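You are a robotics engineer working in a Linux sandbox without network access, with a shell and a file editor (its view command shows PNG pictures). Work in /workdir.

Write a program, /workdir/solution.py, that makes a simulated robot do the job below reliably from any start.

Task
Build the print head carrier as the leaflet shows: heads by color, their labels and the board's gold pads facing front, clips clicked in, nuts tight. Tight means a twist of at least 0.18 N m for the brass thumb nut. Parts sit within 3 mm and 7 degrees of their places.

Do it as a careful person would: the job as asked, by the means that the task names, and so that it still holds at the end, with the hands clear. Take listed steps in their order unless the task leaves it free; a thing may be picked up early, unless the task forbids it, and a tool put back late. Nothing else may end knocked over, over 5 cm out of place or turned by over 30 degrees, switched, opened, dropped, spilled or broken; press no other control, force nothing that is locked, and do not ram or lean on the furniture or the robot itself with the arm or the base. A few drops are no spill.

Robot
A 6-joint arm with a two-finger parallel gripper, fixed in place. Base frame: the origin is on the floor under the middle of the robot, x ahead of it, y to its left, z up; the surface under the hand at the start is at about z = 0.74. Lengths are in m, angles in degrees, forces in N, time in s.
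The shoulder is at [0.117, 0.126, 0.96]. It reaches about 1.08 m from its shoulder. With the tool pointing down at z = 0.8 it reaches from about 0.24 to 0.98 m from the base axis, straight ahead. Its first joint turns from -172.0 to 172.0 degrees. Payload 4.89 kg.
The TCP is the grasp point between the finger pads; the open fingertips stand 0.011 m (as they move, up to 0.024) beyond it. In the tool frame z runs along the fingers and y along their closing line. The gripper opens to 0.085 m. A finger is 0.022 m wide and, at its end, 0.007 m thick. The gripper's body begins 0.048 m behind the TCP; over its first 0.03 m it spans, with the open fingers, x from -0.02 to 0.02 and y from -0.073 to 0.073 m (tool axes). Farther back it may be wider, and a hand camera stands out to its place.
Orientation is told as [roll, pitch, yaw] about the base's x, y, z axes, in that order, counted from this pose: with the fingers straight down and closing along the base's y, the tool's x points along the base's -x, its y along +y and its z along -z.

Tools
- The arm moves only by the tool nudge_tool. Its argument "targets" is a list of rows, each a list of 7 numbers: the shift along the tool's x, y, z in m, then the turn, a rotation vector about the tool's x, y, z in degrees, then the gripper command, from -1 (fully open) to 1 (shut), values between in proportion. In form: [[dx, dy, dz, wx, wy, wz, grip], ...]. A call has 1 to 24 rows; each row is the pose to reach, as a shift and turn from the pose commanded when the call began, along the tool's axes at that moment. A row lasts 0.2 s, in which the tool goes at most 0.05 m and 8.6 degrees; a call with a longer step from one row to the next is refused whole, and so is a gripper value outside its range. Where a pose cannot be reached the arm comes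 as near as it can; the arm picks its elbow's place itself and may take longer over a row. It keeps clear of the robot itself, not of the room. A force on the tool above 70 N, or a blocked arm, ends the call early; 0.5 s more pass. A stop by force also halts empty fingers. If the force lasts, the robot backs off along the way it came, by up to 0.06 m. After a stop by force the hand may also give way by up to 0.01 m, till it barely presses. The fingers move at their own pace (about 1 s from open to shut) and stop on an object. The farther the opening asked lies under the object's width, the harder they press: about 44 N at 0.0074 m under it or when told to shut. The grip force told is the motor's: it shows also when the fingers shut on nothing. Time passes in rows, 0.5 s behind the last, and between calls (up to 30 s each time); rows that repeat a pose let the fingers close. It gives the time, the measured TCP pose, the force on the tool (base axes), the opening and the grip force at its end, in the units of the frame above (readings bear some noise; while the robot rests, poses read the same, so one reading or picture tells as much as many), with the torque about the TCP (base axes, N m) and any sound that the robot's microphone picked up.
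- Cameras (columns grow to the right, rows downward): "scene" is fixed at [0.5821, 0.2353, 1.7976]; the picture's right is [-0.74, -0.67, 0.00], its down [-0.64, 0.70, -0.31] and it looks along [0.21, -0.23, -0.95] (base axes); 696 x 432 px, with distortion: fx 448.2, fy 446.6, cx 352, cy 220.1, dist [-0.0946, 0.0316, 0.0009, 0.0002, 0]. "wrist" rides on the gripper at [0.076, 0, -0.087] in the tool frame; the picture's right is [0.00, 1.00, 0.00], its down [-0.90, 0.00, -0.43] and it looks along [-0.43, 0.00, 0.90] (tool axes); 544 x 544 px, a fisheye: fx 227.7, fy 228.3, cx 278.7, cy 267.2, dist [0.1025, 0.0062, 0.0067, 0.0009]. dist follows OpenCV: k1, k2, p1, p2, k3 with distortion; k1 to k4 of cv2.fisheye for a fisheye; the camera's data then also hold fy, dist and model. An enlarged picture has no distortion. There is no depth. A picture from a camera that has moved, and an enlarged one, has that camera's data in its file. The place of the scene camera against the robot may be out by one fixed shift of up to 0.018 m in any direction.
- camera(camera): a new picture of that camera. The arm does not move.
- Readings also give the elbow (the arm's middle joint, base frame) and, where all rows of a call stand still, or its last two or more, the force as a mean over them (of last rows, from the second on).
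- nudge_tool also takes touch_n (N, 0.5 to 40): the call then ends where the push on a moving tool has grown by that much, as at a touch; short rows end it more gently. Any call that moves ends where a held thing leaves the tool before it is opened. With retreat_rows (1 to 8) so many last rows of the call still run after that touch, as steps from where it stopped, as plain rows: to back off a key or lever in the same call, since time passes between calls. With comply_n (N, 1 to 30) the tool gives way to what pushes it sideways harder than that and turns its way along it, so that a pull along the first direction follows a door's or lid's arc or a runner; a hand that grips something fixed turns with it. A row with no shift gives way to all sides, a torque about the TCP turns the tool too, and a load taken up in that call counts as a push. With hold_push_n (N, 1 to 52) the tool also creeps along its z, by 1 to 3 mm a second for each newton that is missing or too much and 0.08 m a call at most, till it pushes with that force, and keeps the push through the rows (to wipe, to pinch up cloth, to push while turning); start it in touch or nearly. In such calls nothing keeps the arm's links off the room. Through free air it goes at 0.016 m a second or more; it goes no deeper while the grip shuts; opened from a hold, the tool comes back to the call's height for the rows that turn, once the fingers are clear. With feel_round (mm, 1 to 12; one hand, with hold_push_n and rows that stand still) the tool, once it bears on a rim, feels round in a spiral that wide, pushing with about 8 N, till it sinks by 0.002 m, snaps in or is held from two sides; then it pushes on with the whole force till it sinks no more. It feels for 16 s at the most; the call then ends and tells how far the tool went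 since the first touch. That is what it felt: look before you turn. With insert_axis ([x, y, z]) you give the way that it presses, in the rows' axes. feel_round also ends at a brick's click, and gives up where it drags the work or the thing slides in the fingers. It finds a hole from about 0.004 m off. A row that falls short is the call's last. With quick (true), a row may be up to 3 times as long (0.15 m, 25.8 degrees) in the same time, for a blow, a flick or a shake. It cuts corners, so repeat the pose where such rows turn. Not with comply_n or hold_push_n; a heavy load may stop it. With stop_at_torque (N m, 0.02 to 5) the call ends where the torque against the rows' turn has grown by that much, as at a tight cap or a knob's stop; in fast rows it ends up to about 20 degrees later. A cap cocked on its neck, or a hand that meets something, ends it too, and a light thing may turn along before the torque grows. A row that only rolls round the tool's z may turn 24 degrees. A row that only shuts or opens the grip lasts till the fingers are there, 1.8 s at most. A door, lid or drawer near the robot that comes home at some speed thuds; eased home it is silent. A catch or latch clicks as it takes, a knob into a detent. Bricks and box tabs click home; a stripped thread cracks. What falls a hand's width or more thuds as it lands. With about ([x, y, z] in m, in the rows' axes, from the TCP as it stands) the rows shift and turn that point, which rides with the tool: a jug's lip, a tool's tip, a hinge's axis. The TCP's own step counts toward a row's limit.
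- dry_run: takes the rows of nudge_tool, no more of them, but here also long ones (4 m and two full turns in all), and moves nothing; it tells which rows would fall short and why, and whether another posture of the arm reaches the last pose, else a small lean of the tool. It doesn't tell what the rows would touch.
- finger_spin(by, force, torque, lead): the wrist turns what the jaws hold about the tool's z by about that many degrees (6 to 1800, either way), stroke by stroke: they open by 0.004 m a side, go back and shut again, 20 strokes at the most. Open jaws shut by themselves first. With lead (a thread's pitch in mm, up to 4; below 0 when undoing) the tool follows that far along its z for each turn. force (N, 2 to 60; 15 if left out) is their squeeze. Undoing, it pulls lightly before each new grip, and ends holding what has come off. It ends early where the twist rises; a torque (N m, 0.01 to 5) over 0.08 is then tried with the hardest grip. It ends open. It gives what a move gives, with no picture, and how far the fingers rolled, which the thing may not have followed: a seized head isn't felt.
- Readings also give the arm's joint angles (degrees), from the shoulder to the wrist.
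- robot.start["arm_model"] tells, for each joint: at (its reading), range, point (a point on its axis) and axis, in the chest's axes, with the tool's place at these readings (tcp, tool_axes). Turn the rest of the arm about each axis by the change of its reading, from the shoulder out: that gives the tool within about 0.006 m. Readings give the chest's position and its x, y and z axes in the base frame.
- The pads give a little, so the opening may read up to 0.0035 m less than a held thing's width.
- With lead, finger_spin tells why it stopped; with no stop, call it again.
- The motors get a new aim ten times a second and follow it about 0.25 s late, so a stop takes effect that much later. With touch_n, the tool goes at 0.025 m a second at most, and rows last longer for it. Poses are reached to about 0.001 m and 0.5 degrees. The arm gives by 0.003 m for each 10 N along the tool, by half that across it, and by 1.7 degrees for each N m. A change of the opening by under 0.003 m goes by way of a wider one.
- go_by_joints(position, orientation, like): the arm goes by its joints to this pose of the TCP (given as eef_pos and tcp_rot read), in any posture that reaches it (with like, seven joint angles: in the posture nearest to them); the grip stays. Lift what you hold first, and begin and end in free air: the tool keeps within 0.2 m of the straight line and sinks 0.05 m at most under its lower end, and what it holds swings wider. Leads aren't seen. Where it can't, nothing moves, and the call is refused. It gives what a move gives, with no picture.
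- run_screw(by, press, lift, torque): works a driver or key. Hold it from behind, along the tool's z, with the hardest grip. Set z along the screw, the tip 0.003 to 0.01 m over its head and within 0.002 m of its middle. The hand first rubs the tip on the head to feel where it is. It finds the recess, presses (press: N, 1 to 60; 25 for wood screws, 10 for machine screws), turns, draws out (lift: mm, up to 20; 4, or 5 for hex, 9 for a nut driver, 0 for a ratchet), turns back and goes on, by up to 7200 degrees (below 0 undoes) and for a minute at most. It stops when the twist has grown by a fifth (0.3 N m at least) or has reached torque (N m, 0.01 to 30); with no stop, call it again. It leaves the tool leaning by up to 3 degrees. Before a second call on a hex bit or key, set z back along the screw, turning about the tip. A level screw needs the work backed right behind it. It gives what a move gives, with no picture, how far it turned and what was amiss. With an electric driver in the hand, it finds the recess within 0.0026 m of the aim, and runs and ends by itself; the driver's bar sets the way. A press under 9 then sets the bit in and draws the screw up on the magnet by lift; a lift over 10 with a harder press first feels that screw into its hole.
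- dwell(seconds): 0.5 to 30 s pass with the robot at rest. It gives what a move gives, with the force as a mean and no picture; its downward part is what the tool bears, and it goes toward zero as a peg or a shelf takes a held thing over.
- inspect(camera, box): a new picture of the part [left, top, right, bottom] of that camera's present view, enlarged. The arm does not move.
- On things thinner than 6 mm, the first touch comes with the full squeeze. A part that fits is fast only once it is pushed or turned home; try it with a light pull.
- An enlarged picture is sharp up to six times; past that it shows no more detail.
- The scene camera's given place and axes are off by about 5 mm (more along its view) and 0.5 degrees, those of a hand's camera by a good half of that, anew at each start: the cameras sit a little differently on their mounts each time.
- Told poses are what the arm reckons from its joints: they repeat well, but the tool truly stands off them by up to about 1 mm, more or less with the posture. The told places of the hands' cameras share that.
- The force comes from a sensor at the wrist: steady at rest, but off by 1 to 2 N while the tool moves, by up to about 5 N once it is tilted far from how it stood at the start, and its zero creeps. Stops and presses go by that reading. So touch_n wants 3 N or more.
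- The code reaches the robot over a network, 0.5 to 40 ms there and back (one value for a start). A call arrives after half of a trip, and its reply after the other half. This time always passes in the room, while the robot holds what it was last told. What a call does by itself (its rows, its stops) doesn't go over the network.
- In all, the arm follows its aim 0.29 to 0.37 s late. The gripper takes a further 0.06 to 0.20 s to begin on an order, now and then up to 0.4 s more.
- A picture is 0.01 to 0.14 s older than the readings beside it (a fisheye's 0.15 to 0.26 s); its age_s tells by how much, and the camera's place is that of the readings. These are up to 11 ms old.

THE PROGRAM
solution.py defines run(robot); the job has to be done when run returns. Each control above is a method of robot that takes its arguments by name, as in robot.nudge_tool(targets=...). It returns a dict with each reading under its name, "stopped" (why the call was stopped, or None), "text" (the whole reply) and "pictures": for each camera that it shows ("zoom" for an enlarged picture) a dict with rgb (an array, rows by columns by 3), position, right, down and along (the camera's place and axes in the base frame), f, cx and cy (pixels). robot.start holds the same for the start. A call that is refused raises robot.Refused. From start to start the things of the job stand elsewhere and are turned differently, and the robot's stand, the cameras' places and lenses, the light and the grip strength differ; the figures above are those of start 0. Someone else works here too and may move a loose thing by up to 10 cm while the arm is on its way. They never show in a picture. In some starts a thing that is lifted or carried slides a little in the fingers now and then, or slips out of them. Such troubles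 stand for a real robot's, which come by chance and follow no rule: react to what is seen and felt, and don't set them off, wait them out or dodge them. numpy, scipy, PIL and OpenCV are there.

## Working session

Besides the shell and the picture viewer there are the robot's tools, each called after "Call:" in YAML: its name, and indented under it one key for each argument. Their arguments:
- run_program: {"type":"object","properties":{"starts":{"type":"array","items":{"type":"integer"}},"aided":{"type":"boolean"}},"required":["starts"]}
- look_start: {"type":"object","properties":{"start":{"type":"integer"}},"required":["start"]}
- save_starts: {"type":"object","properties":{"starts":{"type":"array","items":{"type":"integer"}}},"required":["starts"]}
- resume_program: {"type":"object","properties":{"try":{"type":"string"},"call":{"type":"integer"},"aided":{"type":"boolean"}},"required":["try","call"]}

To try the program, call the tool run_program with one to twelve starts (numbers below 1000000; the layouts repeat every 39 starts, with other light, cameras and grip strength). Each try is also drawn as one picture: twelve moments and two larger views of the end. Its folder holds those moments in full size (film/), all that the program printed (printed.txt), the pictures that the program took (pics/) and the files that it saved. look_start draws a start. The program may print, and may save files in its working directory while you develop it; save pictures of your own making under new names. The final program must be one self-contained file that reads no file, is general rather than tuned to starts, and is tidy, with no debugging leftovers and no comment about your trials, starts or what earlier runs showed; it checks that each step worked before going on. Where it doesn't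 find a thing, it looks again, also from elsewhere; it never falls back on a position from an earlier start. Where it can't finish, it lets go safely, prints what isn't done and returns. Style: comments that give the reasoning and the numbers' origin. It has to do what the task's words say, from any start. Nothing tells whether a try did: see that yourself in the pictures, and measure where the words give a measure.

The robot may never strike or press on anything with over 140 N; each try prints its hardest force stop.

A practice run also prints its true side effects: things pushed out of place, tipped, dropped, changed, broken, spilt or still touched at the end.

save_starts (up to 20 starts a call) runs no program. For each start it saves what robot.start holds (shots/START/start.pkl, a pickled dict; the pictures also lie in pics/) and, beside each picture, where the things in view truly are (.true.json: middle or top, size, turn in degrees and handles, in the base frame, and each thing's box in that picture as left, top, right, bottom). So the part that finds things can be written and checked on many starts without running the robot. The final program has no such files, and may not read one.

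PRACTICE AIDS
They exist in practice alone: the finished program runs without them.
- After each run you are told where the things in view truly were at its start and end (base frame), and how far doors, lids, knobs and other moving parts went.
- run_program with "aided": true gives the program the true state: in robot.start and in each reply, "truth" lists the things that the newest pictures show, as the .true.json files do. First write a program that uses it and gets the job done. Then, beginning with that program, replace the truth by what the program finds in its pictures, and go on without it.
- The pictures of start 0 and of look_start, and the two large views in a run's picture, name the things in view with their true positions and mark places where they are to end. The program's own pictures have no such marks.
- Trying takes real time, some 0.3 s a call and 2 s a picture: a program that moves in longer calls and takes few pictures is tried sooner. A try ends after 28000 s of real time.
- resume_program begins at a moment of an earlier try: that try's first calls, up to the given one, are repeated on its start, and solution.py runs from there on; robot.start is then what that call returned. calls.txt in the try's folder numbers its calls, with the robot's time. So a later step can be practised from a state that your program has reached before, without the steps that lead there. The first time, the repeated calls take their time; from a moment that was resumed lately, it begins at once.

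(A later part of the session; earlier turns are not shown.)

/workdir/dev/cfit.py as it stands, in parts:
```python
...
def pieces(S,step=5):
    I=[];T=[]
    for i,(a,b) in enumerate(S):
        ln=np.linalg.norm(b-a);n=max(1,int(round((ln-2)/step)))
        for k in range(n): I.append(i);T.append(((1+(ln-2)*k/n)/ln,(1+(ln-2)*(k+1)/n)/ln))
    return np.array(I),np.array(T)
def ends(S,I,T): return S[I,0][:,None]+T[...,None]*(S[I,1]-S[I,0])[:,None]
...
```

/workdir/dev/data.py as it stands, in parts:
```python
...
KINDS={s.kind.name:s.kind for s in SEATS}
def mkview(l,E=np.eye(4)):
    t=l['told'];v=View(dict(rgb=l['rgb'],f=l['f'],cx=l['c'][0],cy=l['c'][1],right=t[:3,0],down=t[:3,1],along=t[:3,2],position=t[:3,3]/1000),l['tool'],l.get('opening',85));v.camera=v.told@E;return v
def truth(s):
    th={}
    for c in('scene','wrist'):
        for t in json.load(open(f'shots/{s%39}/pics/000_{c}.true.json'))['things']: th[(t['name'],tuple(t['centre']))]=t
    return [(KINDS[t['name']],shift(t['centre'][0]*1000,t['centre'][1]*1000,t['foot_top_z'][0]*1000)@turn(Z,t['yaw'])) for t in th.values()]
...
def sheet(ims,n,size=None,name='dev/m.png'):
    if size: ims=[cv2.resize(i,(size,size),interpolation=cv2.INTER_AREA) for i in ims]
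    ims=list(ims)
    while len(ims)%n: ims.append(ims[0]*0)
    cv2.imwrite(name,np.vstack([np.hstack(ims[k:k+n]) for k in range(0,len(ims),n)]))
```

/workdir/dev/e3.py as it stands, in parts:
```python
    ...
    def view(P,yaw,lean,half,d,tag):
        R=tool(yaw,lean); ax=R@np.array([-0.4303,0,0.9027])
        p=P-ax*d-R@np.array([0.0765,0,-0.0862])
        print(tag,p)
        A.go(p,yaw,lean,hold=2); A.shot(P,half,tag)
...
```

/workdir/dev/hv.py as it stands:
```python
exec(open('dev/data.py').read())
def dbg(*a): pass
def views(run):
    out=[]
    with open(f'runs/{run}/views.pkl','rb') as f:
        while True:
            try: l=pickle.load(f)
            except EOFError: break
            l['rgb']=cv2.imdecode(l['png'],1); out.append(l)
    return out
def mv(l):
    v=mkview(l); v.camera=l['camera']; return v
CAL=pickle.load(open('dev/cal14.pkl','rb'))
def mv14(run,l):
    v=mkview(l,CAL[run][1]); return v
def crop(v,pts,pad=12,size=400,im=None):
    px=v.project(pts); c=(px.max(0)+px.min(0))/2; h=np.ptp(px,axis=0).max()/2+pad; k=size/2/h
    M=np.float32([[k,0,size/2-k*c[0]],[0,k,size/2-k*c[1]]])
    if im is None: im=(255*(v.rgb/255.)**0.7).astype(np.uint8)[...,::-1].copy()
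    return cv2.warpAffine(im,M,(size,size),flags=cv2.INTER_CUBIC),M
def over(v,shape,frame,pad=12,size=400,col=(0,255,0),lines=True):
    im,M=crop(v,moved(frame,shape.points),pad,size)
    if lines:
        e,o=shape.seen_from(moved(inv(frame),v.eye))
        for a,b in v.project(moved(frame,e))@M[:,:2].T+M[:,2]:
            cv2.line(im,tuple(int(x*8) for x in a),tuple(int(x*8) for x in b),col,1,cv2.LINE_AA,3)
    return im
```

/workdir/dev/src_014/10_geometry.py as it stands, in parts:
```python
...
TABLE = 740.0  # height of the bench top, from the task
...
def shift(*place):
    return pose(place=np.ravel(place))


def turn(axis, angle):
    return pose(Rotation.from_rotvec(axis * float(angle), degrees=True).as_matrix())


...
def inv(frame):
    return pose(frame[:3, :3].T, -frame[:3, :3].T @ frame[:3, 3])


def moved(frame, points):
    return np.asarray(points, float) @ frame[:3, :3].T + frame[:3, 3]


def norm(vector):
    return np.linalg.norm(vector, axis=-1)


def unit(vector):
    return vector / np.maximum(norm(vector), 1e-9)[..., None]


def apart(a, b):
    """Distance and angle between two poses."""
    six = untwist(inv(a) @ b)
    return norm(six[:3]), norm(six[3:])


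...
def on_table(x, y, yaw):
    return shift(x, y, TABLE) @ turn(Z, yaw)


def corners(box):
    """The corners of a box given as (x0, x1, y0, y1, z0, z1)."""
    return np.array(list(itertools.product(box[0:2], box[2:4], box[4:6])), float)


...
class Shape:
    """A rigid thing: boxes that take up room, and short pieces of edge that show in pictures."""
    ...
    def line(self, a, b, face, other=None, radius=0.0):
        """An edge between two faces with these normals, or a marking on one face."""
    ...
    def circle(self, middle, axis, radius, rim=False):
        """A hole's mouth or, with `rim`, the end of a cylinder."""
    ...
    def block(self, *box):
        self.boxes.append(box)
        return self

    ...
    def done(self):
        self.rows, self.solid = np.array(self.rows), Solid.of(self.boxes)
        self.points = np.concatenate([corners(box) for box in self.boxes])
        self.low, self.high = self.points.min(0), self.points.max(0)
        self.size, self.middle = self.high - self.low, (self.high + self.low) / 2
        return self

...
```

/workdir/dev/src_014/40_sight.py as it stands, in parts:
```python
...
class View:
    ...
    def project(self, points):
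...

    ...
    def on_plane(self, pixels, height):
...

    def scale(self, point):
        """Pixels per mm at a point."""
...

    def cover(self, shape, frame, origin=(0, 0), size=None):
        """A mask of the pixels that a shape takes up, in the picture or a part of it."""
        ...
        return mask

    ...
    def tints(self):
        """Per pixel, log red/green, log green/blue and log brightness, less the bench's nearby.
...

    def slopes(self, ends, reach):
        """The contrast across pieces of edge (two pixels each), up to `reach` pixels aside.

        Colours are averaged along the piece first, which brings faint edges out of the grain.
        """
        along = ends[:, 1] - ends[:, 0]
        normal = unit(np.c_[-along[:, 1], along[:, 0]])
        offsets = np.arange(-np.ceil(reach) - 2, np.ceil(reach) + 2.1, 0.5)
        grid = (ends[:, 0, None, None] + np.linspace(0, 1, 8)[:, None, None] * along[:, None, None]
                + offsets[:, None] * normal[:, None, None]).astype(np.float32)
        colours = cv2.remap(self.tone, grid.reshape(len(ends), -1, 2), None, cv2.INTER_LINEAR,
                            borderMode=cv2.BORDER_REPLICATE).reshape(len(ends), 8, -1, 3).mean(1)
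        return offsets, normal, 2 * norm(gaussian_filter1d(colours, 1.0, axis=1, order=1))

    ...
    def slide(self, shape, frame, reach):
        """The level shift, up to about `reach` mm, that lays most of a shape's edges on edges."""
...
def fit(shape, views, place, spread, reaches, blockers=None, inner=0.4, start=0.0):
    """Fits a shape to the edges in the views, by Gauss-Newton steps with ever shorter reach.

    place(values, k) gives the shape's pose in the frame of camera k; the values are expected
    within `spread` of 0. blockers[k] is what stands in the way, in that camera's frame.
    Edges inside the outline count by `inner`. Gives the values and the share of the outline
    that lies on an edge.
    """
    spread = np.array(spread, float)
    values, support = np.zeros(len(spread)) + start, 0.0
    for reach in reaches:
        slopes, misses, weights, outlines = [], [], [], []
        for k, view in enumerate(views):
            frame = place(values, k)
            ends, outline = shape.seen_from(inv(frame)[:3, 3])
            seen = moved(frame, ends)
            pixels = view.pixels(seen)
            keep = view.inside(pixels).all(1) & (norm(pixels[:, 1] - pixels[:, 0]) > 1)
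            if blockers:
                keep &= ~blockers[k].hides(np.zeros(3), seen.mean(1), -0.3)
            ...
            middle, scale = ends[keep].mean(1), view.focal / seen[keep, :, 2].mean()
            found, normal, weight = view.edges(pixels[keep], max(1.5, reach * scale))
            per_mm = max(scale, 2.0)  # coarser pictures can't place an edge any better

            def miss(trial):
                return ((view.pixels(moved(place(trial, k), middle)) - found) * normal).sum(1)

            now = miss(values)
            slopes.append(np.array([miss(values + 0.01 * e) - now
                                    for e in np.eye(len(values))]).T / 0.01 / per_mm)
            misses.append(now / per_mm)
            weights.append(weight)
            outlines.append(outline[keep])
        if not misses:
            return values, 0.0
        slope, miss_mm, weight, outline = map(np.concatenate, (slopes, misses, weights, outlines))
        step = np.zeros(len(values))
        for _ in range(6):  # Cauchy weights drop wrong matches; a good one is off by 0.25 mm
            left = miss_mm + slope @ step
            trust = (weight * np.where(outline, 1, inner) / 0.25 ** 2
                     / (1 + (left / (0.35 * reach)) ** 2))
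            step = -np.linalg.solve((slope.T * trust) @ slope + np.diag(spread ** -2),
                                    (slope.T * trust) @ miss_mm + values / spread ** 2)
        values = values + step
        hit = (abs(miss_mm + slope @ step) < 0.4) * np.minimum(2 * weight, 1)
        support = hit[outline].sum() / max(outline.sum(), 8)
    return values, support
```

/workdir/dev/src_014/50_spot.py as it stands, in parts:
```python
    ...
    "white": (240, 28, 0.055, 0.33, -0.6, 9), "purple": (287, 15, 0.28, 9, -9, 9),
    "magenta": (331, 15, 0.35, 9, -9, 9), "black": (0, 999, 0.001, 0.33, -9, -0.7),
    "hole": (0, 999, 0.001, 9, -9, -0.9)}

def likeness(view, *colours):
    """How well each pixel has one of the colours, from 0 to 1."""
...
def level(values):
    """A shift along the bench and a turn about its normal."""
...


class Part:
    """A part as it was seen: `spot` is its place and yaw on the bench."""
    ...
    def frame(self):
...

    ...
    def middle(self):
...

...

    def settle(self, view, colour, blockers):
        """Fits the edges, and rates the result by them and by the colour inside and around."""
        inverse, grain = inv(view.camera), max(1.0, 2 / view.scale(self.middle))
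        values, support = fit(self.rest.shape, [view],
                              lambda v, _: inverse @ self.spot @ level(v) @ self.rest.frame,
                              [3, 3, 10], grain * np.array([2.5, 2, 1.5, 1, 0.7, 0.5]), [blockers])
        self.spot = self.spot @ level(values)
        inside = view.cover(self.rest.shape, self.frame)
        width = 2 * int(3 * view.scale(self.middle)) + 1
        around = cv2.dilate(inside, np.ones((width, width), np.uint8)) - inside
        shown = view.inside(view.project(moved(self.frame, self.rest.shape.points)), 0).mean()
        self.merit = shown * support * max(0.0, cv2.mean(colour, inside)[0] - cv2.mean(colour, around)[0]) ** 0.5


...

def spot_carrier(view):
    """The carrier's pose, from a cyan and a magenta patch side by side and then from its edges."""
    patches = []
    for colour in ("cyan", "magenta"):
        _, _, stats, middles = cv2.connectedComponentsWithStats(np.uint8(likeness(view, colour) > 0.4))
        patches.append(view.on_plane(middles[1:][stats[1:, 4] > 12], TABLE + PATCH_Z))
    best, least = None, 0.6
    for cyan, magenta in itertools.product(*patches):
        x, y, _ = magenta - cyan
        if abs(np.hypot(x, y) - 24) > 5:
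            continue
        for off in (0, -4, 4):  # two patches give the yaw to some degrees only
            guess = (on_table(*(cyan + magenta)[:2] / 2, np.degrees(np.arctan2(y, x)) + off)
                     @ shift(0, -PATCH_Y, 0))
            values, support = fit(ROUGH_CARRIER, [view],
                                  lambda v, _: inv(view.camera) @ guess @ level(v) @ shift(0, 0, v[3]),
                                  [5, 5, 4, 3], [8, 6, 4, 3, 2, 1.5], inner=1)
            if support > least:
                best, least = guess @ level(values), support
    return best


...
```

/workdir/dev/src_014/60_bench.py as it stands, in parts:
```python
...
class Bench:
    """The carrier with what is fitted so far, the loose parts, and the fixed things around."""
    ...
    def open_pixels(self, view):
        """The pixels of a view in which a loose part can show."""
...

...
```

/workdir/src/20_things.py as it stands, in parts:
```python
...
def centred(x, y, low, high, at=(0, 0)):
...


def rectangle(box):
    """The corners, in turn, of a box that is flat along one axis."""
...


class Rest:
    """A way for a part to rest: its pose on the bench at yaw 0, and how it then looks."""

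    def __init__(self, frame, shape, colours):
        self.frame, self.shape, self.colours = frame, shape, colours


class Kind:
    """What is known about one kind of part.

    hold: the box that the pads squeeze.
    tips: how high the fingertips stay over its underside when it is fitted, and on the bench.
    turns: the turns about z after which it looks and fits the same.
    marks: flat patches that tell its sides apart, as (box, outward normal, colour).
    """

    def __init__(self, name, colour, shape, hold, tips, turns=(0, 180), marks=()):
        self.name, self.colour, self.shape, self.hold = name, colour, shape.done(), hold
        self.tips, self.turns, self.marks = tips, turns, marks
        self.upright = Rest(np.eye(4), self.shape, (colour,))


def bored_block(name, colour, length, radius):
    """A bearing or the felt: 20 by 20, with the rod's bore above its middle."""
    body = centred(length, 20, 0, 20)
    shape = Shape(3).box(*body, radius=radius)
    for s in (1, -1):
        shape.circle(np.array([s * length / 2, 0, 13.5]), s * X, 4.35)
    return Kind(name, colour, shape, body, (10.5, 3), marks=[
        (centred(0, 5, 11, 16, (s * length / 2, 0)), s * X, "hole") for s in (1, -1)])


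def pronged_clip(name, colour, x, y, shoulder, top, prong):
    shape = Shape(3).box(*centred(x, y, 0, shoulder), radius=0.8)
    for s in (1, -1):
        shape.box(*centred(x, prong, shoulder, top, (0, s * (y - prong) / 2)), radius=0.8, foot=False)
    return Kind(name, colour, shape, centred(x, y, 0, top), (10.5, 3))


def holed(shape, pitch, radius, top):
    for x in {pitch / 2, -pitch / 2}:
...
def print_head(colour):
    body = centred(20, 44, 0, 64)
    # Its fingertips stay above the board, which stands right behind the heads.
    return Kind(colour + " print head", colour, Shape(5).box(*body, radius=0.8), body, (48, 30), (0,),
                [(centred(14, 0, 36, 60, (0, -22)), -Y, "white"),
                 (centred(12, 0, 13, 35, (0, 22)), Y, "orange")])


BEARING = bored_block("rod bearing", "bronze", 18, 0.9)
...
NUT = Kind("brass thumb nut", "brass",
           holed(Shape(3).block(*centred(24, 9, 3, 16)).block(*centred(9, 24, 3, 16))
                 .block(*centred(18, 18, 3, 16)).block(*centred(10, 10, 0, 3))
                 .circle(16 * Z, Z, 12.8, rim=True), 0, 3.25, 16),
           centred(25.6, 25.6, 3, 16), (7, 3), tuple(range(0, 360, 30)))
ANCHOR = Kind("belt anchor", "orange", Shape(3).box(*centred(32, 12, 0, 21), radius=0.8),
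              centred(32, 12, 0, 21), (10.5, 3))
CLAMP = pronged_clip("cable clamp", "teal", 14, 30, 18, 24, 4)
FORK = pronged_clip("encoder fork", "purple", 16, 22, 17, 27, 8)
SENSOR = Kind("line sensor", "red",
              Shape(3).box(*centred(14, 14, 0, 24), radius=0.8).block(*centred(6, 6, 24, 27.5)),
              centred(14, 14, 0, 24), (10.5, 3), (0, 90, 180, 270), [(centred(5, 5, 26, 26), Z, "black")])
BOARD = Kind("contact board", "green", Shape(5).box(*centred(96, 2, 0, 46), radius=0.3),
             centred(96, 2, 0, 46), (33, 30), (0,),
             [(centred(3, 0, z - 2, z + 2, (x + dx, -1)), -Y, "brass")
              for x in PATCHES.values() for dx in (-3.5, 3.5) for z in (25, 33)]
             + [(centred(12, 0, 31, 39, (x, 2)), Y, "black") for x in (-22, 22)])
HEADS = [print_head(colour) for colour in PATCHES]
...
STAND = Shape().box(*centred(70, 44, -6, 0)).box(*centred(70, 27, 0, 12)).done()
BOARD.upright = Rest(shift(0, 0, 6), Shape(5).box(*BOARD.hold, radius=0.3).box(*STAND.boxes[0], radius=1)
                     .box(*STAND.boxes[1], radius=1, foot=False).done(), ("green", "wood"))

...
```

View /workdir/dev/m.png

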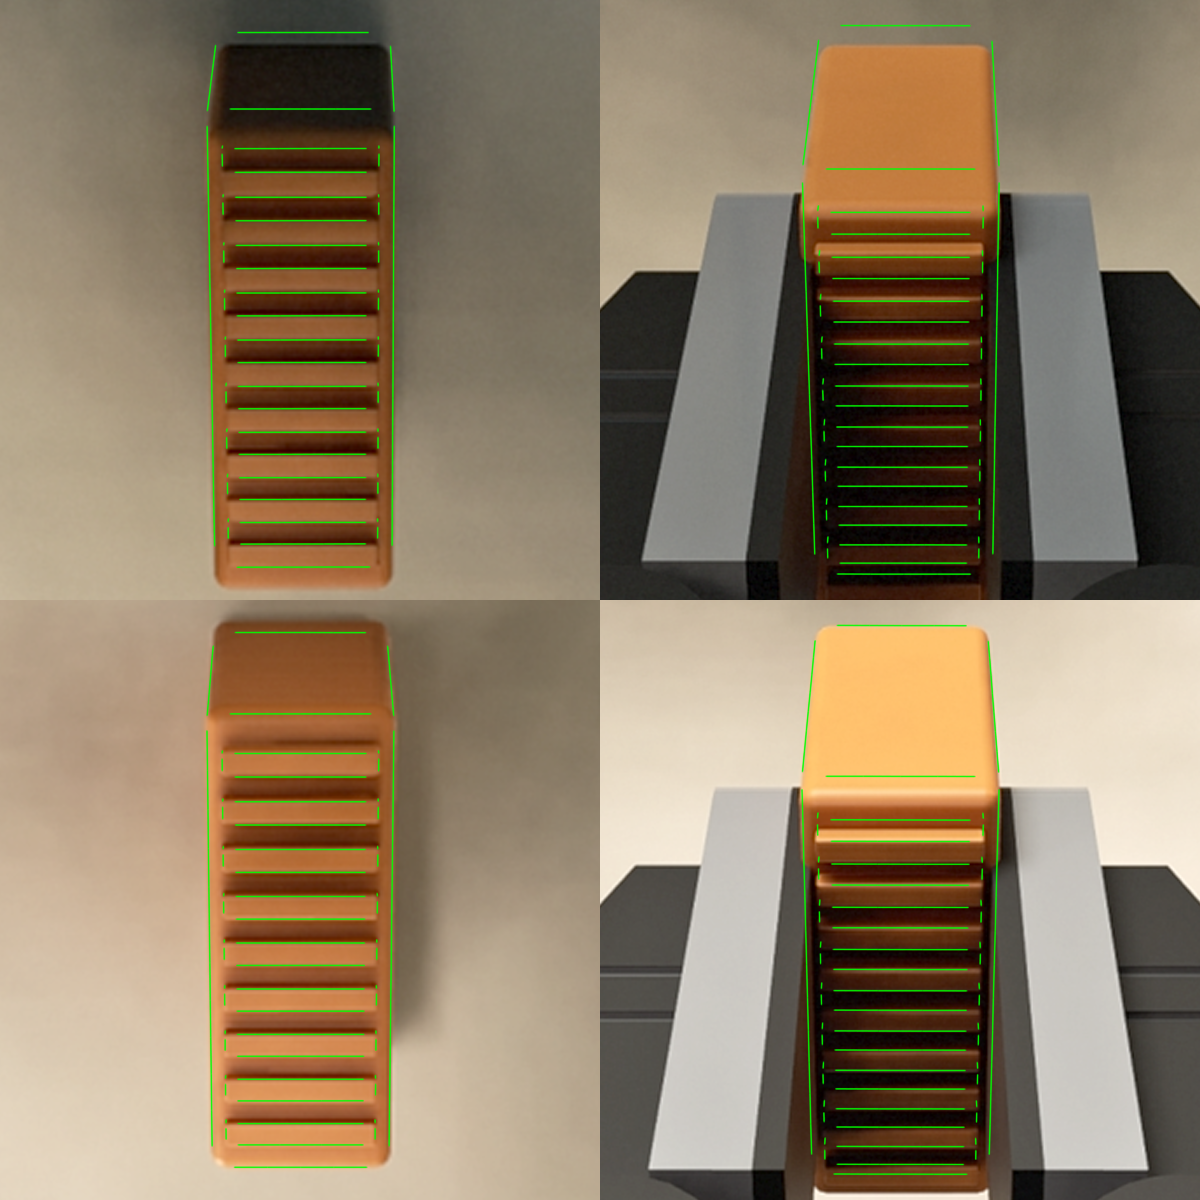

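```bash
cd /workdir; cat > dev/a3.py <<'E'
exec(open('dev/hv.py').read())
ims=[]
for run in ['014_start0','014_start4','014_start11','014_start9','014_start10','014_start12']:
    L=views(run)
    for i,l in enumerate(L):
        if l['tag']=='check' and 'head' in l['kind']:
            v=mv(L[i-1]); ims.append(over(v,HEADS[0].shape,l['frame'],size=250,lines=False))
sheet(ims[:24],6)
E
python3 dev/a3.py
```

```text
(no output)
```

View /workdir/dev/m.png

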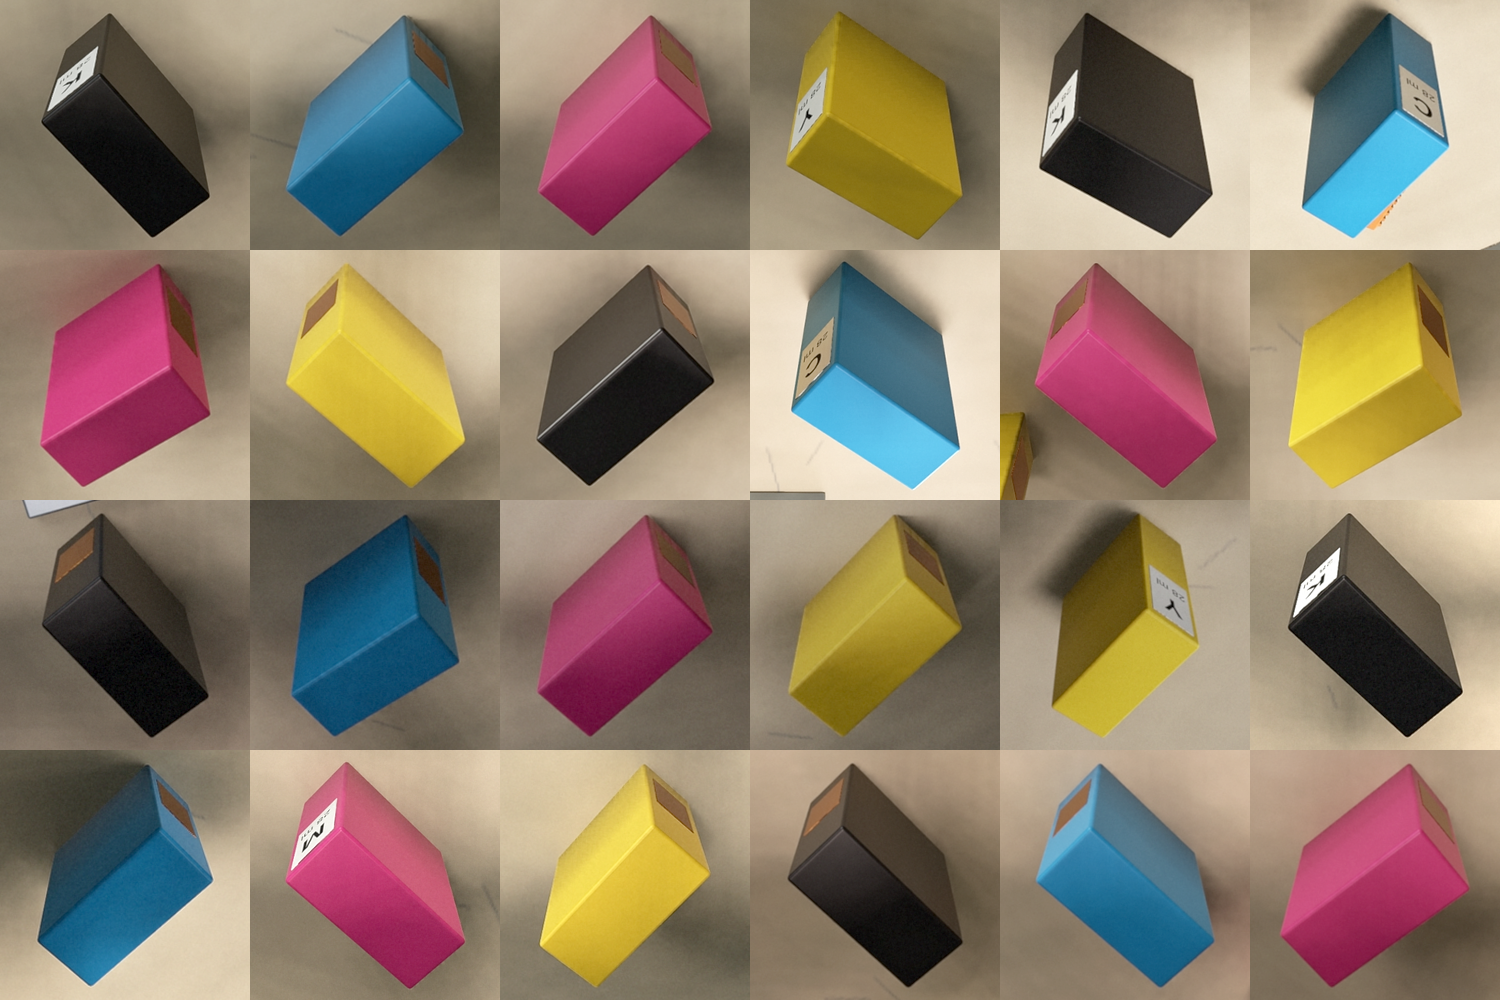

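```bash
cd /workdir; cat > dev/a4.py <<'E'
exec(open('dev/hv.py').read())
def face(v,F,box,size=(200,320),flip=False):
    P=rectangle(box); px=np.float32(v.project(moved(F,P)))
    w,h=size; M=cv2.getPerspectiveTransform(px,np.float32([[0,h],[0,0],[w,0],[w,h]]))
    return cv2.warpPerspective((255*(v.rgb/255.)**0.7).astype(np.uint8)[...,::-1].copy(),M,size,flags=cv2.INTER_CUBIC)
ims=[];im2=[]
for run in ['014_start0','014_start2','014_start3']:
    L=views(run)
    for i,l in enumerate(L):
        if l['tag']=='check' and ('head' in l['kind'] or 'board' in l['kind']):
            v=mv(L[i-1]); F=l['frame']; s=np.sign(moved(inv(F),v.eye)[1])
            if 'head' in l['kind']: ims.append(face(v,F,(-10,10,22*s,22*s,0,64),(100,320)))
            else: im2.append(face(v,F,(-48,48,s,s,0,46),(400,192)))
a=np.hstack(ims[:12]); b=np.hstack(im2[:3])
for z in range(0,65,10): cv2.line(a,(0,320-5*z),(1200,320-5*z),(0,255,0),1) if z in(10,30,40,60) else 0
cv2.imwrite('dev/m.png',np.vstack([a,b]))
E
python3 dev/a4.py
```

```text
(no output)
```

View /workdir/dev/m.png

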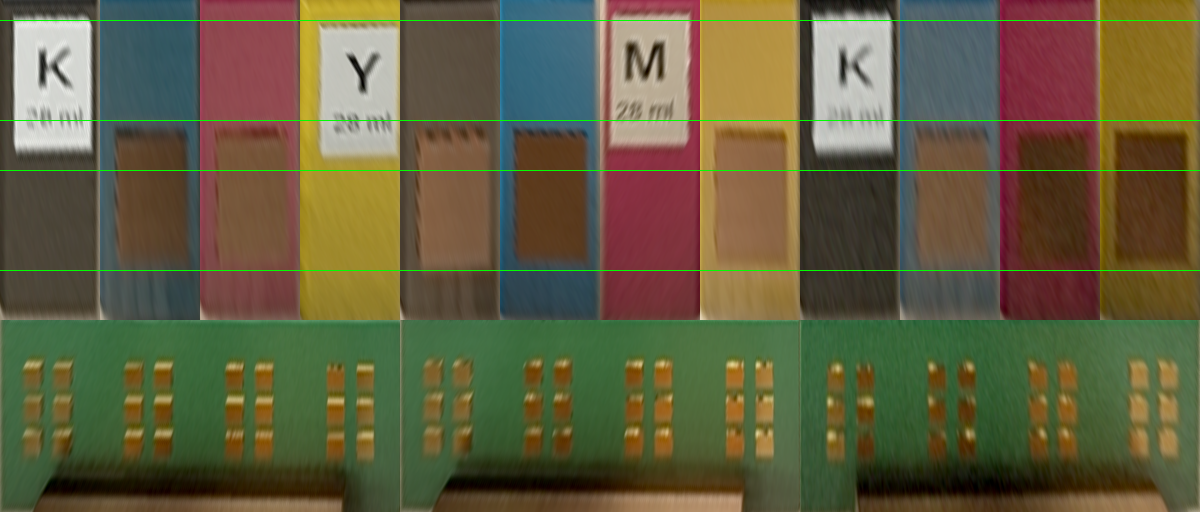

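```bash
cd /workdir; python3 - <<'E'
p='src/20_things.py'; s=open(p).read()
a=s.index('class Rest:'); b=s.index('def pronged_clip')
s=s[:a]+'''class Rest:
    """A way for a part to rest: its pose on the bench at yaw 0, and how it then looks."""

    def __init__(self, frame, shape, colours):
        self.frame, self.shape, self.colours = frame, shape, colours
        self.tipped = round(1 - frame[2, 2])  # 0 upright, 1 lying, 2 upside down


class Kind:
    """What is known about one kind of part.

    hold: the box that the pads squeeze.
    tips: how high the fingertips stay over its underside when it is fitted, and on the bench.
    turns: the turns about z after which it looks and fits the same.
    marks: flat patches that stand out from a face of `hold`, as (box, outward normal).
    """

    def __init__(self, name, colour, shape, hold, tips, turns=(0, 180), marks=()):
        self.name, self.colour, self.shape, self.hold = name, colour, shape.done(), hold
        self.tips, self.turns, self.marks = tips, turns, marks
        self.rests = [Rest(np.eye(4), shape, (colour,))]  # upright first, then as it may land
        for tip in (turn(X, 90), turn(X, -90), turn(Y, 90), turn(Y, -90), turn(X, 180)):
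            *base, height = abs(moved(tip, shape.size))
            known = any(moved(rest.frame @ turn(Z, yaw), tip[2, :3])[2] - rest.frame[2, 3] > 0.99
                        for rest in self.rests for yaw in turns)
            if height < 3.5 * min(base) and not known:
                self.rests.append(Rest(shift(0, 0, height / 2) @ tip @ shift(-shape.middle), shape, (colour,)))

    def alike(self, a, b):
        """Whether two poses face the same way, as far as this kind's symmetry goes."""
        return any(apart(a @ turn(Z, yaw), b)[1] < 20 for yaw in self.turns)


def bored_block(name, colour, length, radius):
    """A bearing or the felt: 20 by 20, with the rod's bore above its middle."""
    body = centred(length, 20, 0, 20)
    shape = Shape(3).box(*body, radius=radius)
    for s in (1, -1):
        shape.circle(np.array([s * length / 2, 0, 13.5]), s * X, 4.35)
    return Kind(name, colour, shape, body, (10.5, 3), marks=[
        (centred(0, 5, 11, 16, (s * length / 2, 0)), s * X) for s in (1, -1)])


'''+s[b:]
s=s.replace('''[(centred(14, 0, 36, 60, (0, -22)), -Y, "white"),
                 (centred(12, 0, 13, 35, (0, 22)), Y, "orange")])''','''[(centred(11, 0, 41, 59, (0, -22)), -Y),  # the label
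                 (centred(10, 0, 14, 31, (0, 22)), Y)])  # the contacts''')
s=s.replace('''ANCHOR = Kind("belt anchor", "orange", Shape(3).box(*centred(32, 12, 0, 21), radius=0.8),
              centred(32, 12, 0, 21), (10.5, 3))''','''ANCHOR = Kind("belt anchor", "orange",
              Shape(3).box(*centred(32, 12, 0, 20), radius=0.9).block(*centred(27, 10, 20, 21.5)),
              centred(32, 12, 0, 20), (10.5, 3), marks=[(centred(26, 8, 21, 21), Z)])  # its ribs''')
s=s.replace('[(centred(5, 5, 26, 26), Z, "black")])','[(centred(4, 4, 26, 26), Z)])  # its lens')
s=s.replace('''(x + dx, -1)), -Y, "brass")''','''(x + dx, -1.4)), -Y)''').replace('''centred(3, 0, z - 2, z + 2,''','''centred(2, 0, z - 1.5, z + 1.5,''').replace('(x, 2)), Y, "black")','(x, 2)), Y)')
s=s.replace("BOARD.upright = Rest(shift(0, 0, 6), Shape(5).box(*BOARD.hold, radius=0.3).box(*STAND.boxes[0], radius=1)\n                     .box","BOARD.rests[0] = Rest(shift(0, 0, 6), Shape(5).box(*BOARD.hold, radius=0.3).box(*STAND.boxes[0], radius=1)\n                      .box")
open(p,'w').write(s)

p='src/40_sight.py'; s=open(p).read()
s=s.replace('''    Edges inside the outline count by `inner`. Gives the values and the share of the outline
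    that lies on an edge.
''','''    Edges inside the outline count by `inner`. Gives the values and the support: the share of
    the outline that lies on an edge, half of it counted in the direction where that share is
    least, so that a bar's long sides can't vouch for its ends.
''')
s=s.replace("slopes, misses, weights, outlines = [], [], [], []","pieces = []")
s=s.replace('''            slopes.append(np.array([miss(values + 0.01 * e) - now
                                    for e in np.eye(len(values))]).T / 0.01 / per_mm)
            misses.append(now / per_mm)
            weights.append(weight)
            outlines.append(outline[keep])
        if not misses:
            return values, 0.0
        slope, miss_mm, weight, outline = map(np.concatenate, (slopes, misses, weights, outlines))
''','''            slope = np.array([miss(values + 0.01 * e) - now for e in np.eye(len(values))]).T / 0.01
            pieces.append((slope / per_mm, now / per_mm, weight, outline[keep], normal))
        if not pieces:
            return values, 0.0
        slope, miss_mm, weight, outline, normal = map(np.concatenate, zip(*pieces))
''')
s=s.replace('''        support = hit[outline].sum() / max(outline.sum(), 8)
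''','''        angles = np.radians(range(0, 180, 15))
        facing = (normal[outline] @ [np.cos(angles), np.sin(angles)]) ** 2
        shares = hit[outline] @ facing / np.maximum(facing.sum(0), 2)
        support = (shares.min() + hit[outline].sum() / max(outline.sum(), 8)) / 2
''')
s=s.replace('''    def slopes(self, ends, reach):''','''    def patch(self, box, frame):
        """The tints at a grid of points on a flat box, as far as they are in the picture."""
        axes = [np.unique(np.linspace(low, high, 11)) for low, high in np.reshape(box, (3, 2))]
        pixels = self.project(moved(frame, list(itertools.product(*axes))))
        return self.tints[tuple(np.int32(pixels[self.inside(pixels)] + 0.5).T[::-1])]

    def slopes(self, ends, reach):''')
open(p,'w').write(s)

p='src/50_spot.py'; s=open(p).read()
s=s.replace('''"black": (0, 999, 0.001, 0.33, -9, -0.7),
    "hole": (0, 999, 0.001, 9, -9, -0.9)}''','''"black": (0, 999, 0.001, 0.33, -9, -0.7)}''')
a=s.index('    def settle(self'); b=s.index('def spot_carrier')
s=s[:a]+'''    def settled(self, view, colour, start=(0, 0, 0)):
        """The part fitted to the edges, and rated by them and by the colour inside and around."""
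        inverse, grain = inv(view.camera), max(1.0, 2 / view.scale(self.middle))
        shape, spot = self.rest.shape, shift(start) @ self.spot
        values, support = fit(shape, [view], lambda v, _: inverse @ spot @ level(v) @ self.rest.frame,
                              [3, 3, 10], grain * np.array([2.5, 2, 1.5, 1, 0.7, 0.5]), [view.hand])
        part = Part(self.kind, self.rest, spot @ level(values))
        inside, width = view.cover(shape, part.frame), 2 * int(3 * view.scale(self.middle)) + 1
        around = cv2.dilate(inside, np.ones((width, width), np.uint8)) - inside
        shown = view.inside(view.project(moved(part.frame, shape.points)), 0).mean()
        contrast = max(0.0, cv2.mean(colour, inside)[0] - cv2.mean(colour, around)[0])
        part.merit = shown * support * contrast ** 0.5 * (0.9 if self.rest.tipped else 1)
        return part

    def fitted(self, view, colour):
        """As settled(), with a second start in case a shadow has drawn the outline aside."""
        part = self.settled(view, colour)
        aside = view.slide(part.rest.shape, part.frame, 4 + max(part.rest.shape.size) / 10)
        if norm(aside) < 1:
            return part
        return max(part, part.settled(view, colour, aside), key=lambda p: p.merit)

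    def marked(self, view):
        """Above 0 where the marks that face the camera stand out from their face, else below."""
        eye, scores = moved(inv(self.frame), view.eye), []
        for box, normal in self.kind.marks:
            limits = np.reshape(self.kind.hold, (3, 2))
            face = np.where(normal[:, None] == 0, limits + [1, -1], limits[:, [int(normal.sum() > 0)]])
            mark, plain = view.patch(box, self.frame), view.patch(face, self.frame)
            if normal @ unit(eye - corners(box)[0]) > 0.12 and len(mark) and len(plain):
                # Shading alone changes a face's tints by up to 0.12.
                scores.append(np.minimum(norm(mark - np.median(plain, axis=0)) / 0.3, 1).mean() - 0.4)
        return np.mean(scores) if scores else 0.0

    def oriented(self, view, rests):
        """The likeliest of the ways to fill this part's outline, and its lead over the next."""
        kind, options = self.kind, []
        colour, extent = likeness(view, *self.rest.colours), abs(moved(self.rest.frame[:3, :3], kind.shape.size))
        for rest, yaw in itertools.product(rests, (0, 90, 180, 270)):
            part = Part(kind, rest, self.spot @ turn(Z, yaw))
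            if (abs(abs((turn(Z, yaw) @ rest.frame)[:3, :3] @ kind.shape.size) - extent).max() < 2.5
                    and not any(kind.alike(part.frame, other.frame) for other in options)):
                options.append(part.settled(view, colour))
        scores = [part.merit + part.marked(view) for part in options]
        dbg("oriented", [(p.rest.tipped, p.merit, p.marked(view)) for p in options])  #DBG
        return options[np.argmax(scores)], max(scores) - max(sorted(scores)[:-1], default=-1)


def spot_parts(view, kind, rests, allowed):
    """The places in a view, among the allowed pixels, that may hold a part of this kind."""
    found = []
    for rest in rests:
        colour = likeness(view, *rest.colours)
        heat = cv2.GaussianBlur(colour * allowed, (0, 0), 5)
        length = max(rest.shape.size)
        for _ in range(5):
            _, warmth, _, pixel = cv2.minMaxLoc(heat)
            if warmth < 0.25:
                break
            height = moved(rest.frame, rest.shape.middle)[2]
            part = Part(kind, rest, on_table(*view.on_plane(np.array(pixel), TABLE + height)[:2], 0))
            step = 400 / max(length, 40)
            part.outline(view, colour * allowed, np.arange(0, 180, 2 * step), length / 2)
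            part.outline(view, colour * allowed, np.arange(-1.5, 1.6, 0.5) * step, 5)
            found.append(part.fitted(view, colour))
            heat *= cv2.dilate(view.cover(rest.shape, found[-1].frame), np.ones((9, 9), np.uint8)) == 0
            cv2.circle(heat, pixel, 12, 0, -1)
    return found


'''+s[b:]
s=s.replace("abs(moved(self.rest.frame[:3, :3], kind.shape.size))","abs(self.rest.frame[:3, :3] @ kind.shape.size)")
open(p,'w').write(s)
E
cat > dev/b1.py <<'E'
# close-up detection + orientation on the look views of run 014
exec(open('dev/hv.py').read())
ALL=len(sys.argv)>1
st={}
for r in sorted(glob.glob('runs/014_*')):
    run=r[5:]; s=int(run.split('start')[1]); T=truth(s); L=views(run); B=Bench(CAL[run][0])
    for i,l in enumerate(L):
        if not l['tag'].startswith('look'): continue
        k=KINDS[l['tag'][5:]]; v=mv14(run,l); rests=k.rests if ALL else k.rests[:1]
        t0=time.time(); c=spot_parts(v,k,rests,B.open_pixels(v))
        c=[p for p in c if p.merit>.3 and norm(v.project(p.middle)-272)<150]
        if not c: print(run,i,k.name,'none'); continue
        p=max(c,key=lambda p:p.merit); q,lead=p.oriented(v,rests)
        F=min((F for kk,F in T if kk is k),key=lambda F:norm(F[:2,3]-q.frame[:2,3]))
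        e=q.frame[:2,3]-F[:2,3]; ang=min(apart(q.frame@turn(Z,y),F)[1] for y in k.turns)
        if norm(e)>20: print(run,i,k.name,'moved',q.rest.tipped,round(q.merit,2),round(lead,2)); continue
        st.setdefault(k.name,[]).append([q.merit,lead,norm(e),ang,time.time()-t0])
        if norm(e)>1.5 or (ang>3 and k is not NUT) or lead<.15 or q.merit<.6 or q.rest.tipped: print(run,i,k.name,'err',e,round(ang,1),'merit',round(q.merit,2),'lead',round(lead,2),q.rest.tipped)
for k,a in st.items(): a=np.array(a); print(f'{k:20s}',len(a),'min',a.min(0)[:2],'med',np.median(a,0),'max',a.max(0)[2:4])
E
python3 dev/b1.py
```

```text
014_start0 51 belt anchor err [ 0.96 -0.69] 0.0 merit 0.55 lead 1.87 0
014_start0 63 line sensor err [2.13 0.3 ] 1.9 merit 0.82 lead 2.42 0
014_start0 69 encoder fork err [1.32 0.85] 0.5 merit 0.96 lead 1.96 0
014_start0 87 cyan print head err [1.68 0.25] 0.1 merit 0.92 lead 0.04 0
014_start0 93 magenta print head err [ 1.63 -0.15] 0.8 merit 0.95 lead 0.05 0
014_start0 99 yellow print head err [ 2.05 -1.24] 0.7 merit 0.94 lead 0.57 0
014_start0 105 latch bar err [1.74 0.17] 0.3 merit 0.98 lead 1.98 0
014_start1 48 brass thumb nut moved 0 0.79 1.79
014_start1 75 encoder fork moved 0 0.96 1.96
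014_start1 93 cyan print head err [ 0.24 -0.57] 0.4 merit 0.89 lead 0.0 0
014_start10 15 rod bearing err [-0.65  1.66] 0.0 merit 0.9 lead 1.1 0
014_start10 21 oil felt err [-0.35  1.53] 0.4 merit 0.88 lead 2.48 0
014_start10 27 rod bearing err [-1.01  1.25] 0.2 merit 0.95 lead 0.52 0
014_start10 48 brass thumb nut moved 0 0.73 1.73
014_start10 54 belt anchor err [0.52 1.49] 0.0 merit 0.72 lead 2.08 0
014_start10 60 cable clamp err [0.18 1.62] 0.3 merit 0.94 lead 1.94 0
014_start10 78 contact board err [0.51 1.58] 0.1 merit 0.7 lead 0.1 0
014_start10 90 cyan print head err [0.43 1.59] 0.2 merit 0.92 lead 0.03 0
014_start10 102 yellow print head err [-0.08  2.32] 0.3 merit 0.96 lead 0.05 0
014_start10 108 latch bar err [-0.09  2.5 ] 0.2 merit 0.94 lead 1.94 0
014_start11 15 rod bearing err [ 0.12 -1.51] 0.7 merit 0.91 lead 0.83 0
014_start11 93 magenta print head err [ 0.15 -0.46] 0.6 merit 0.95 lead 0.0 0
014_start12 40 rod bearing moved 0 0.86 0.78
014_start12 88 contact board err [0.14 0.25] 0.5 merit 0.65 lead 0.14 0
014_start12 100 cyan print head err [ 1.06 -0.58] 0.1 merit 0.94 lead 0.04 0
014_start12 106 magenta print head err [ 0.46 -0.5 ] 179.9 merit 0.96 lead 0.45 0
014_start12 112 yellow print head err [ 0.37 -0.9 ] 0.5 merit 0.96 lead 0.14 0
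014_start2 21 oil felt err [1.84 0.43] 0.1 merit 0.57 lead 1.87 0
014_start2 51 belt anchor err [ 0.62 -0.77] 0.5 merit 0.49 lead 1.62 0
014_start2 87 cyan print head err [ 0.25 -1.25] 179.9 merit 0.94 lead 0.0 0
014_start2 99 yellow print head err [0.97 0.03] 0.0 merit 0.88 lead 0.06 0
014_start3 22 oil felt err [-0.35 -0.12] 2.4 merit 0.56 lead 2.06 0
014_start3 24 oil felt none
014_start3 33 rod bearing moved 0 0.75 0.43
014_start3 57 belt anchor err [-0.07 -1.11] 0.4 merit 0.54 lead 1.72 0
014_start3 72 line sensor moved 0 0.81 2.41
014_start3 96 cyan print head err [ 0.27 -0.28] 0.3 merit 0.93 lead 0.06 0
014_start3 102 magenta print head err [-0.08 -1.16] 1.0 merit 0.88 lead 0.09 0
014_start3 108 yellow print head err [0.38 0.3 ] 1.1 merit 0.93 lead 0.0 0
014_start4 17 rod bearing none
014_start4 18 rod bearing none
014_start4 40 rod bearing moved 0 0.94 0.78
014_start4 248 contact board err [-0.05  0.76] 0.4 merit 0.79 lead 0.08 0
014_start4 266 magenta print head err [-0.4  0.2] 0.5 merit 0.91 lead 0.01 0
014_start4 272 yellow print head err [ 0.   -0.18] 0.2 merit 0.97 lead 0.1 0
014_start6 40 rod bearing err [-12.81  -1.11] 7.5 merit 0.93 lead 0.88 0
014_start6 71 brass thumb nut moved 0 0.93 1.93
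014_start6 77 belt anchor err [ 0.12 -0.39] 0.2 merit 0.55 lead 1.76 0
014_start6 95 encoder fork err [-0.32  1.47] 0.7 merit 0.95 lead 1.95 0
014_start6 98 encoder fork moved 0 0.92 1.92
014_start6 104 contact board err [-0.52 -0.21] 0.2 merit 0.86 lead 0.11 0
014_start6 117 cyan print head err [-0.16  0.9 ] 0.1 merit 0.95 lead 0.03 0
014_start6 143 cyan print head moved 0 0.83 0.49
014_start6 149 magenta print head err [0.31 0.91] 0.3 merit 0.95 lead 0.06 0
014_start9 24 oil felt moved 0 0.87 2.47
014_start9 84 black print head err [ 0.53 -0.45] 0.6 merit 0.79 lead 0.15 0
014_start9 90 cyan print head err [ 0.12 -0.87] 1.4 merit 0.85 lead 0.02 0
014_start9 96 magenta print head err [ 0.24 -0.82] 1.0 merit 0.96 lead 0.03 0
014_start9 102 yellow print head err [-0.17 -0.93] 0.4 merit 0.95 lead 0.11 0
014_start9 115 yellow print head moved 0 0.8 0.44
rod bearing          22 min [0.8  0.51] med [0.92 0.82 0.76 0.43 0.2 ] max [12.86  7.5 ]
oil felt             10 min [0.56 1.76] med [0.65 2.23 0.95 0.73 0.18] max [1.89 2.94]
bearing cover        10 min [0.73 1.73] med [0.84 1.84 0.88 0.29 0.25] max [1.38 0.63]
brass thumb nut      20 min [0.8 1.8] med [0.93 1.93 0.71 2.52 0.27] max [ 1.5  14.03]
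belt anchor          10 min [0.49 1.62] med [0.61 1.88 0.92 0.29 0.16] max [1.57 1.51]
cable clamp          10 min [0.83 1.83] med [0.94 1.94 0.94 0.33 0.16] max [1.63 1.05]
line sensor          10 min [0.73 2.33] med [0.86 2.46 0.8  0.81 0.16] max [2.15 1.86]
encoder fork         10 min [0.9 1.9] med [0.96 1.96 0.85 0.42 0.17] max [1.57 0.86]
contact board        10 min [0.65 0.08] med [0.77 0.18 0.67 0.23 0.33] max [1.66 0.49]
black print head     11 min [0.66 0.15] med [0.85 0.43 0.7  0.58 0.3 ] max [1.49 1.38]
cyan print head      11 min [0.84 0.  ] med [0.92 0.04 0.91 0.27 0.19] max [  1.7  179.93]
magenta print head   10 min [0.88 0.  ] med [0.95 0.07 0.75 0.7  0.2 ] max [  1.64 179.9 ]
yellow print head    10 min [0.88 0.  ] med [0.95 0.13 0.96 0.35 0.19] max [2.4  1.12]
latch bar            11 min [0.82 1.82] med [0.96 1.96 1.11 0.25 0.37] max [2.51 0.51]
```

```bash
cd /workdir; cat > dev/b2.py <<'E'
exec(open('dev/hv.py').read())
import os
if not os.path.exists('/tmp/marks.pkl'):
  D=[]
  for r in sorted(glob.glob('runs/014_*')):
    run=r[5:]; s=int(run.split('start')[1]); T=truth(s); L=views(run); B=Bench(CAL[run][0])
    for i,l in enumerate(L):
        if not l['tag'].startswith('look'): continue
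        k=KINDS[l['tag'][5:]]; v=mv14(run,l)
        if not k.marks: continue
        c=[p for p in spot_parts(v,k,k.rests[:1],B.open_pixels(v)) if p.merit>.3 and norm(v.project(p.middle)-272)<150]
        if not c: continue
        p=max(c,key=lambda p:p.merit)
        F=min((F for kk,F in T if kk is k),key=lambda F:norm(F[:2,3]-p.frame[:2,3]))
        if norm(F[:2,3]-p.frame[:2,3])>4: continue
        p=min((Part(k,p.rest,p.spot@turn(Z,y)) for y in(0,90,180,270)),key=lambda q:apart(q.frame,F)[1]).settled(v,likeness(v,*p.rest.colours))
        D.append((k.name,l,CAL[run][1],p.frame))
  pickle.dump(D,open('/tmp/marks.pkl','wb'))
D=pickle.load(open('/tmp/marks.pkl','rb'))
def patch(v,im,box,frame):
    axes=[np.unique(np.linspace(a,b,11)) for a,b in np.reshape(box,(3,2))]
    px=v.project(moved(frame,list(itertools.product(*axes)))); return im[tuple(np.int32(px[v.inside(px)]+.5).T[::-1])]
def dev(v,im,k,F):
    eye=moved(inv(F),v.eye); o=[]
    for box,n in k.marks:
        lim=np.reshape(k.hold,(3,2)); face=np.where(n[:,None]==0,lim+[1,-1],lim[:,[int(n.sum()>0)]])
        if n@unit(eye-corners(box)[0])>.12:
            m,p=patch(v,im,box,F),patch(v,im,face,F); med=np.median(p,0); o.append([norm(m-med).mean(),np.median(norm(p-med))])
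    return np.mean(o,0) if o else np.array([np.nan,np.nan])
for w in (0.15,0.3,0.6):
  R={}
  for name,l,E,F in D:
    k=KINDS[name]; v=mkview(l,E); rgb=cv2.GaussianBlur(v.rgb+np.float32(12),(0,0),.8); s=rgb.sum(2,keepdims=True)
    im=np.dstack([3*rgb/s,w*np.log(s)])
    flip=shift(k.shape.middle)@(turn(Z,90) if k is BEARING else turn(Z,180) if k.turns==(0,) else turn(X,180))@shift(-k.shape.middle)
    t=dev(v,im,k,F); f=dev(v,im,k,F@flip)
    if k in(ANCHOR,SENSOR): f=np.array([np.nan]*2)
    R.setdefault(name,[]).append(np.r_[t,f])
  print('w',w)
  for n,a in R.items(): a=np.array(a); print(f'{n:20s} true min/med',a[:,0].min().round(2),np.median(a[:,0]).round(2),'plain med/max',np.median(a[:,1]).round(2),a[:,1].max().round(2),'false med/max',np.median(a[:,2]).round(2),a[:,2].max().round(2),'ratio min',(a[:,0]/a[:,2]).min().round(2))
E
python3 dev/b2.py
```

```text
w 0.15
rod bearing          true min/med 0.16 0.26 plain med/max 0.07 0.09 false med/max nan nan ratio min nan
oil felt             true min/med 0.05 0.09 plain med/max 0.04 0.06 false med/max 0.03 0.06 ratio min 1.45
belt anchor          true min/med 0.08 0.08 plain med/max 0.08 0.13 false med/max nan nan ratio min nan
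line sensor          true min/med 0.77 0.93 plain med/max 0.17 0.27 false med/max nan nan ratio min nan
contact board        true min/med 0.26 0.71 plain med/max 0.24 0.33 false med/max 0.23 0.29 ratio min 1.54
black print head     true min/med 0.19 0.25 plain med/max 0.06 0.11 false med/max 0.03 0.1 ratio min 2.1
cyan print head      true min/med 0.31 0.64 plain med/max 0.24 0.4 false med/max nan nan ratio min nan
magenta print head   true min/med nan nan plain med/max nan nan false med/max 0.13 0.19 ratio min nan
yellow print head    true min/med 0.14 0.19 plain med/max 0.11 0.13 false med/max 0.08 0.11 ratio min 1.31
w 0.3
rod bearing          true min/med 0.19 0.31 plain med/max 0.08 0.09 false med/max nan nan ratio min nan
oil felt             true min/med 0.06 0.16 plain med/max 0.06 0.08 false med/max 0.04 0.07 ratio min 1.4
belt anchor          true min/med 0.09 0.1 plain med/max 0.11 0.17 false med/max nan nan ratio min nan
line sensor          true min/med 0.77 0.94 plain med/max 0.18 0.27 false med/max nan nan ratio min nan
contact board        true min/med 0.29 0.72 plain med/max 0.25 0.36 false med/max 0.24 0.31 ratio min 1.52
black print head     true min/med 0.2 0.37 plain med/max 0.09 0.14 false med/max 0.04 0.11 ratio min 2.09
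cyan print head      true min/med 0.34 0.64 plain med/max 0.25 0.4 false med/max nan nan ratio min nan
magenta print head   true min/med nan nan plain med/max nan nan false med/max 0.14 0.2 ratio min nan
yellow print head    true min/med 0.14 0.22 plain med/max 0.12 0.14 false med/max 0.1 0.13 ratio min 1.34
w 0.6
rod bearing          true min/med 0.26 0.46 plain med/max 0.09 0.13 false med/max nan nan ratio min nan
oil felt             true min/med 0.09 0.31 plain med/max 0.1 0.15 false med/max 0.07 0.13 ratio min 1.21
belt anchor          true min/med 0.12 0.16 plain med/max 0.16 0.26 false med/max nan nan ratio min nan
line sensor          true min/med 0.81 1.0 plain med/max 0.26 0.32 false med/max nan nan ratio min nan
contact board        true min/med 0.36 0.74 plain med/max 0.29 0.41 false med/max 0.25 0.34 ratio min 1.54
black print head     true min/med 0.23 0.48 plain med/max 0.13 0.21 false med/max 0.05 0.12 ratio min 2.05
cyan print head      true min/med 0.44 0.65 plain med/max 0.26 0.45 false med/max nan nan ratio min nan
magenta print head   true min/med nan nan plain med/max nan nan false med/max 0.15 0.21 ratio min nan
yellow print head    true min/med 0.17 0.31 plain med/max 0.14 0.22 false med/max 0.12 0.21 ratio min 1.43
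```

```bash
cd /workdir; cat > dev/b3.py <<'E'
exec(open('dev/hv.py').read())
D=pickle.load(open('/tmp/marks.pkl','rb'))
ims=[]
def face(v,F,box,size):
    P=rectangle(box); px=np.float32(v.project(moved(F,P)))
    w,h=size; M=cv2.getPerspectiveTransform(px,np.float32([[0,h],[0,0],[w,0],[w,h]]))
    return cv2.warpPerspective((255*(v.rgb/255.)**0.7).astype(np.uint8)[...,::-1].copy(),M,size,flags=cv2.INTER_CUBIC)
for name,l,E,F in D:
    if 'board' in name:
        v=mkview(l,E); s=np.sign(moved(inv(F),v.eye)[1]); im=face(v,F,(-48,48,s,s,0,46),(480,230))
        for x in range(-40,41,10): cv2.line(im,(240+5*x,0),(240+5*x,8),(0,0,255),1)
        for z in range(10,46,10): cv2.line(im,(0,230-5*z),(10,230-5*z),(0,0,255),1)
        ims.append(im)
sheet(ims[:9],3)
a=cv2.imread('dev/m.png'); ims=[]
for nm in('sensor','felt','bearing'):
  for name,l,E,F in [d for d in D if nm in d[0]][:6]:
    ims.append(over(mkview(l,E),KINDS[name].shape,F,size=240,lines=False))
sheet(ims,6); cv2.imwrite('dev/m.png',np.vstack([a,cv2.imread('dev/m.png')]))
E
python3 dev/b3.py
```

```text
(no output)
```

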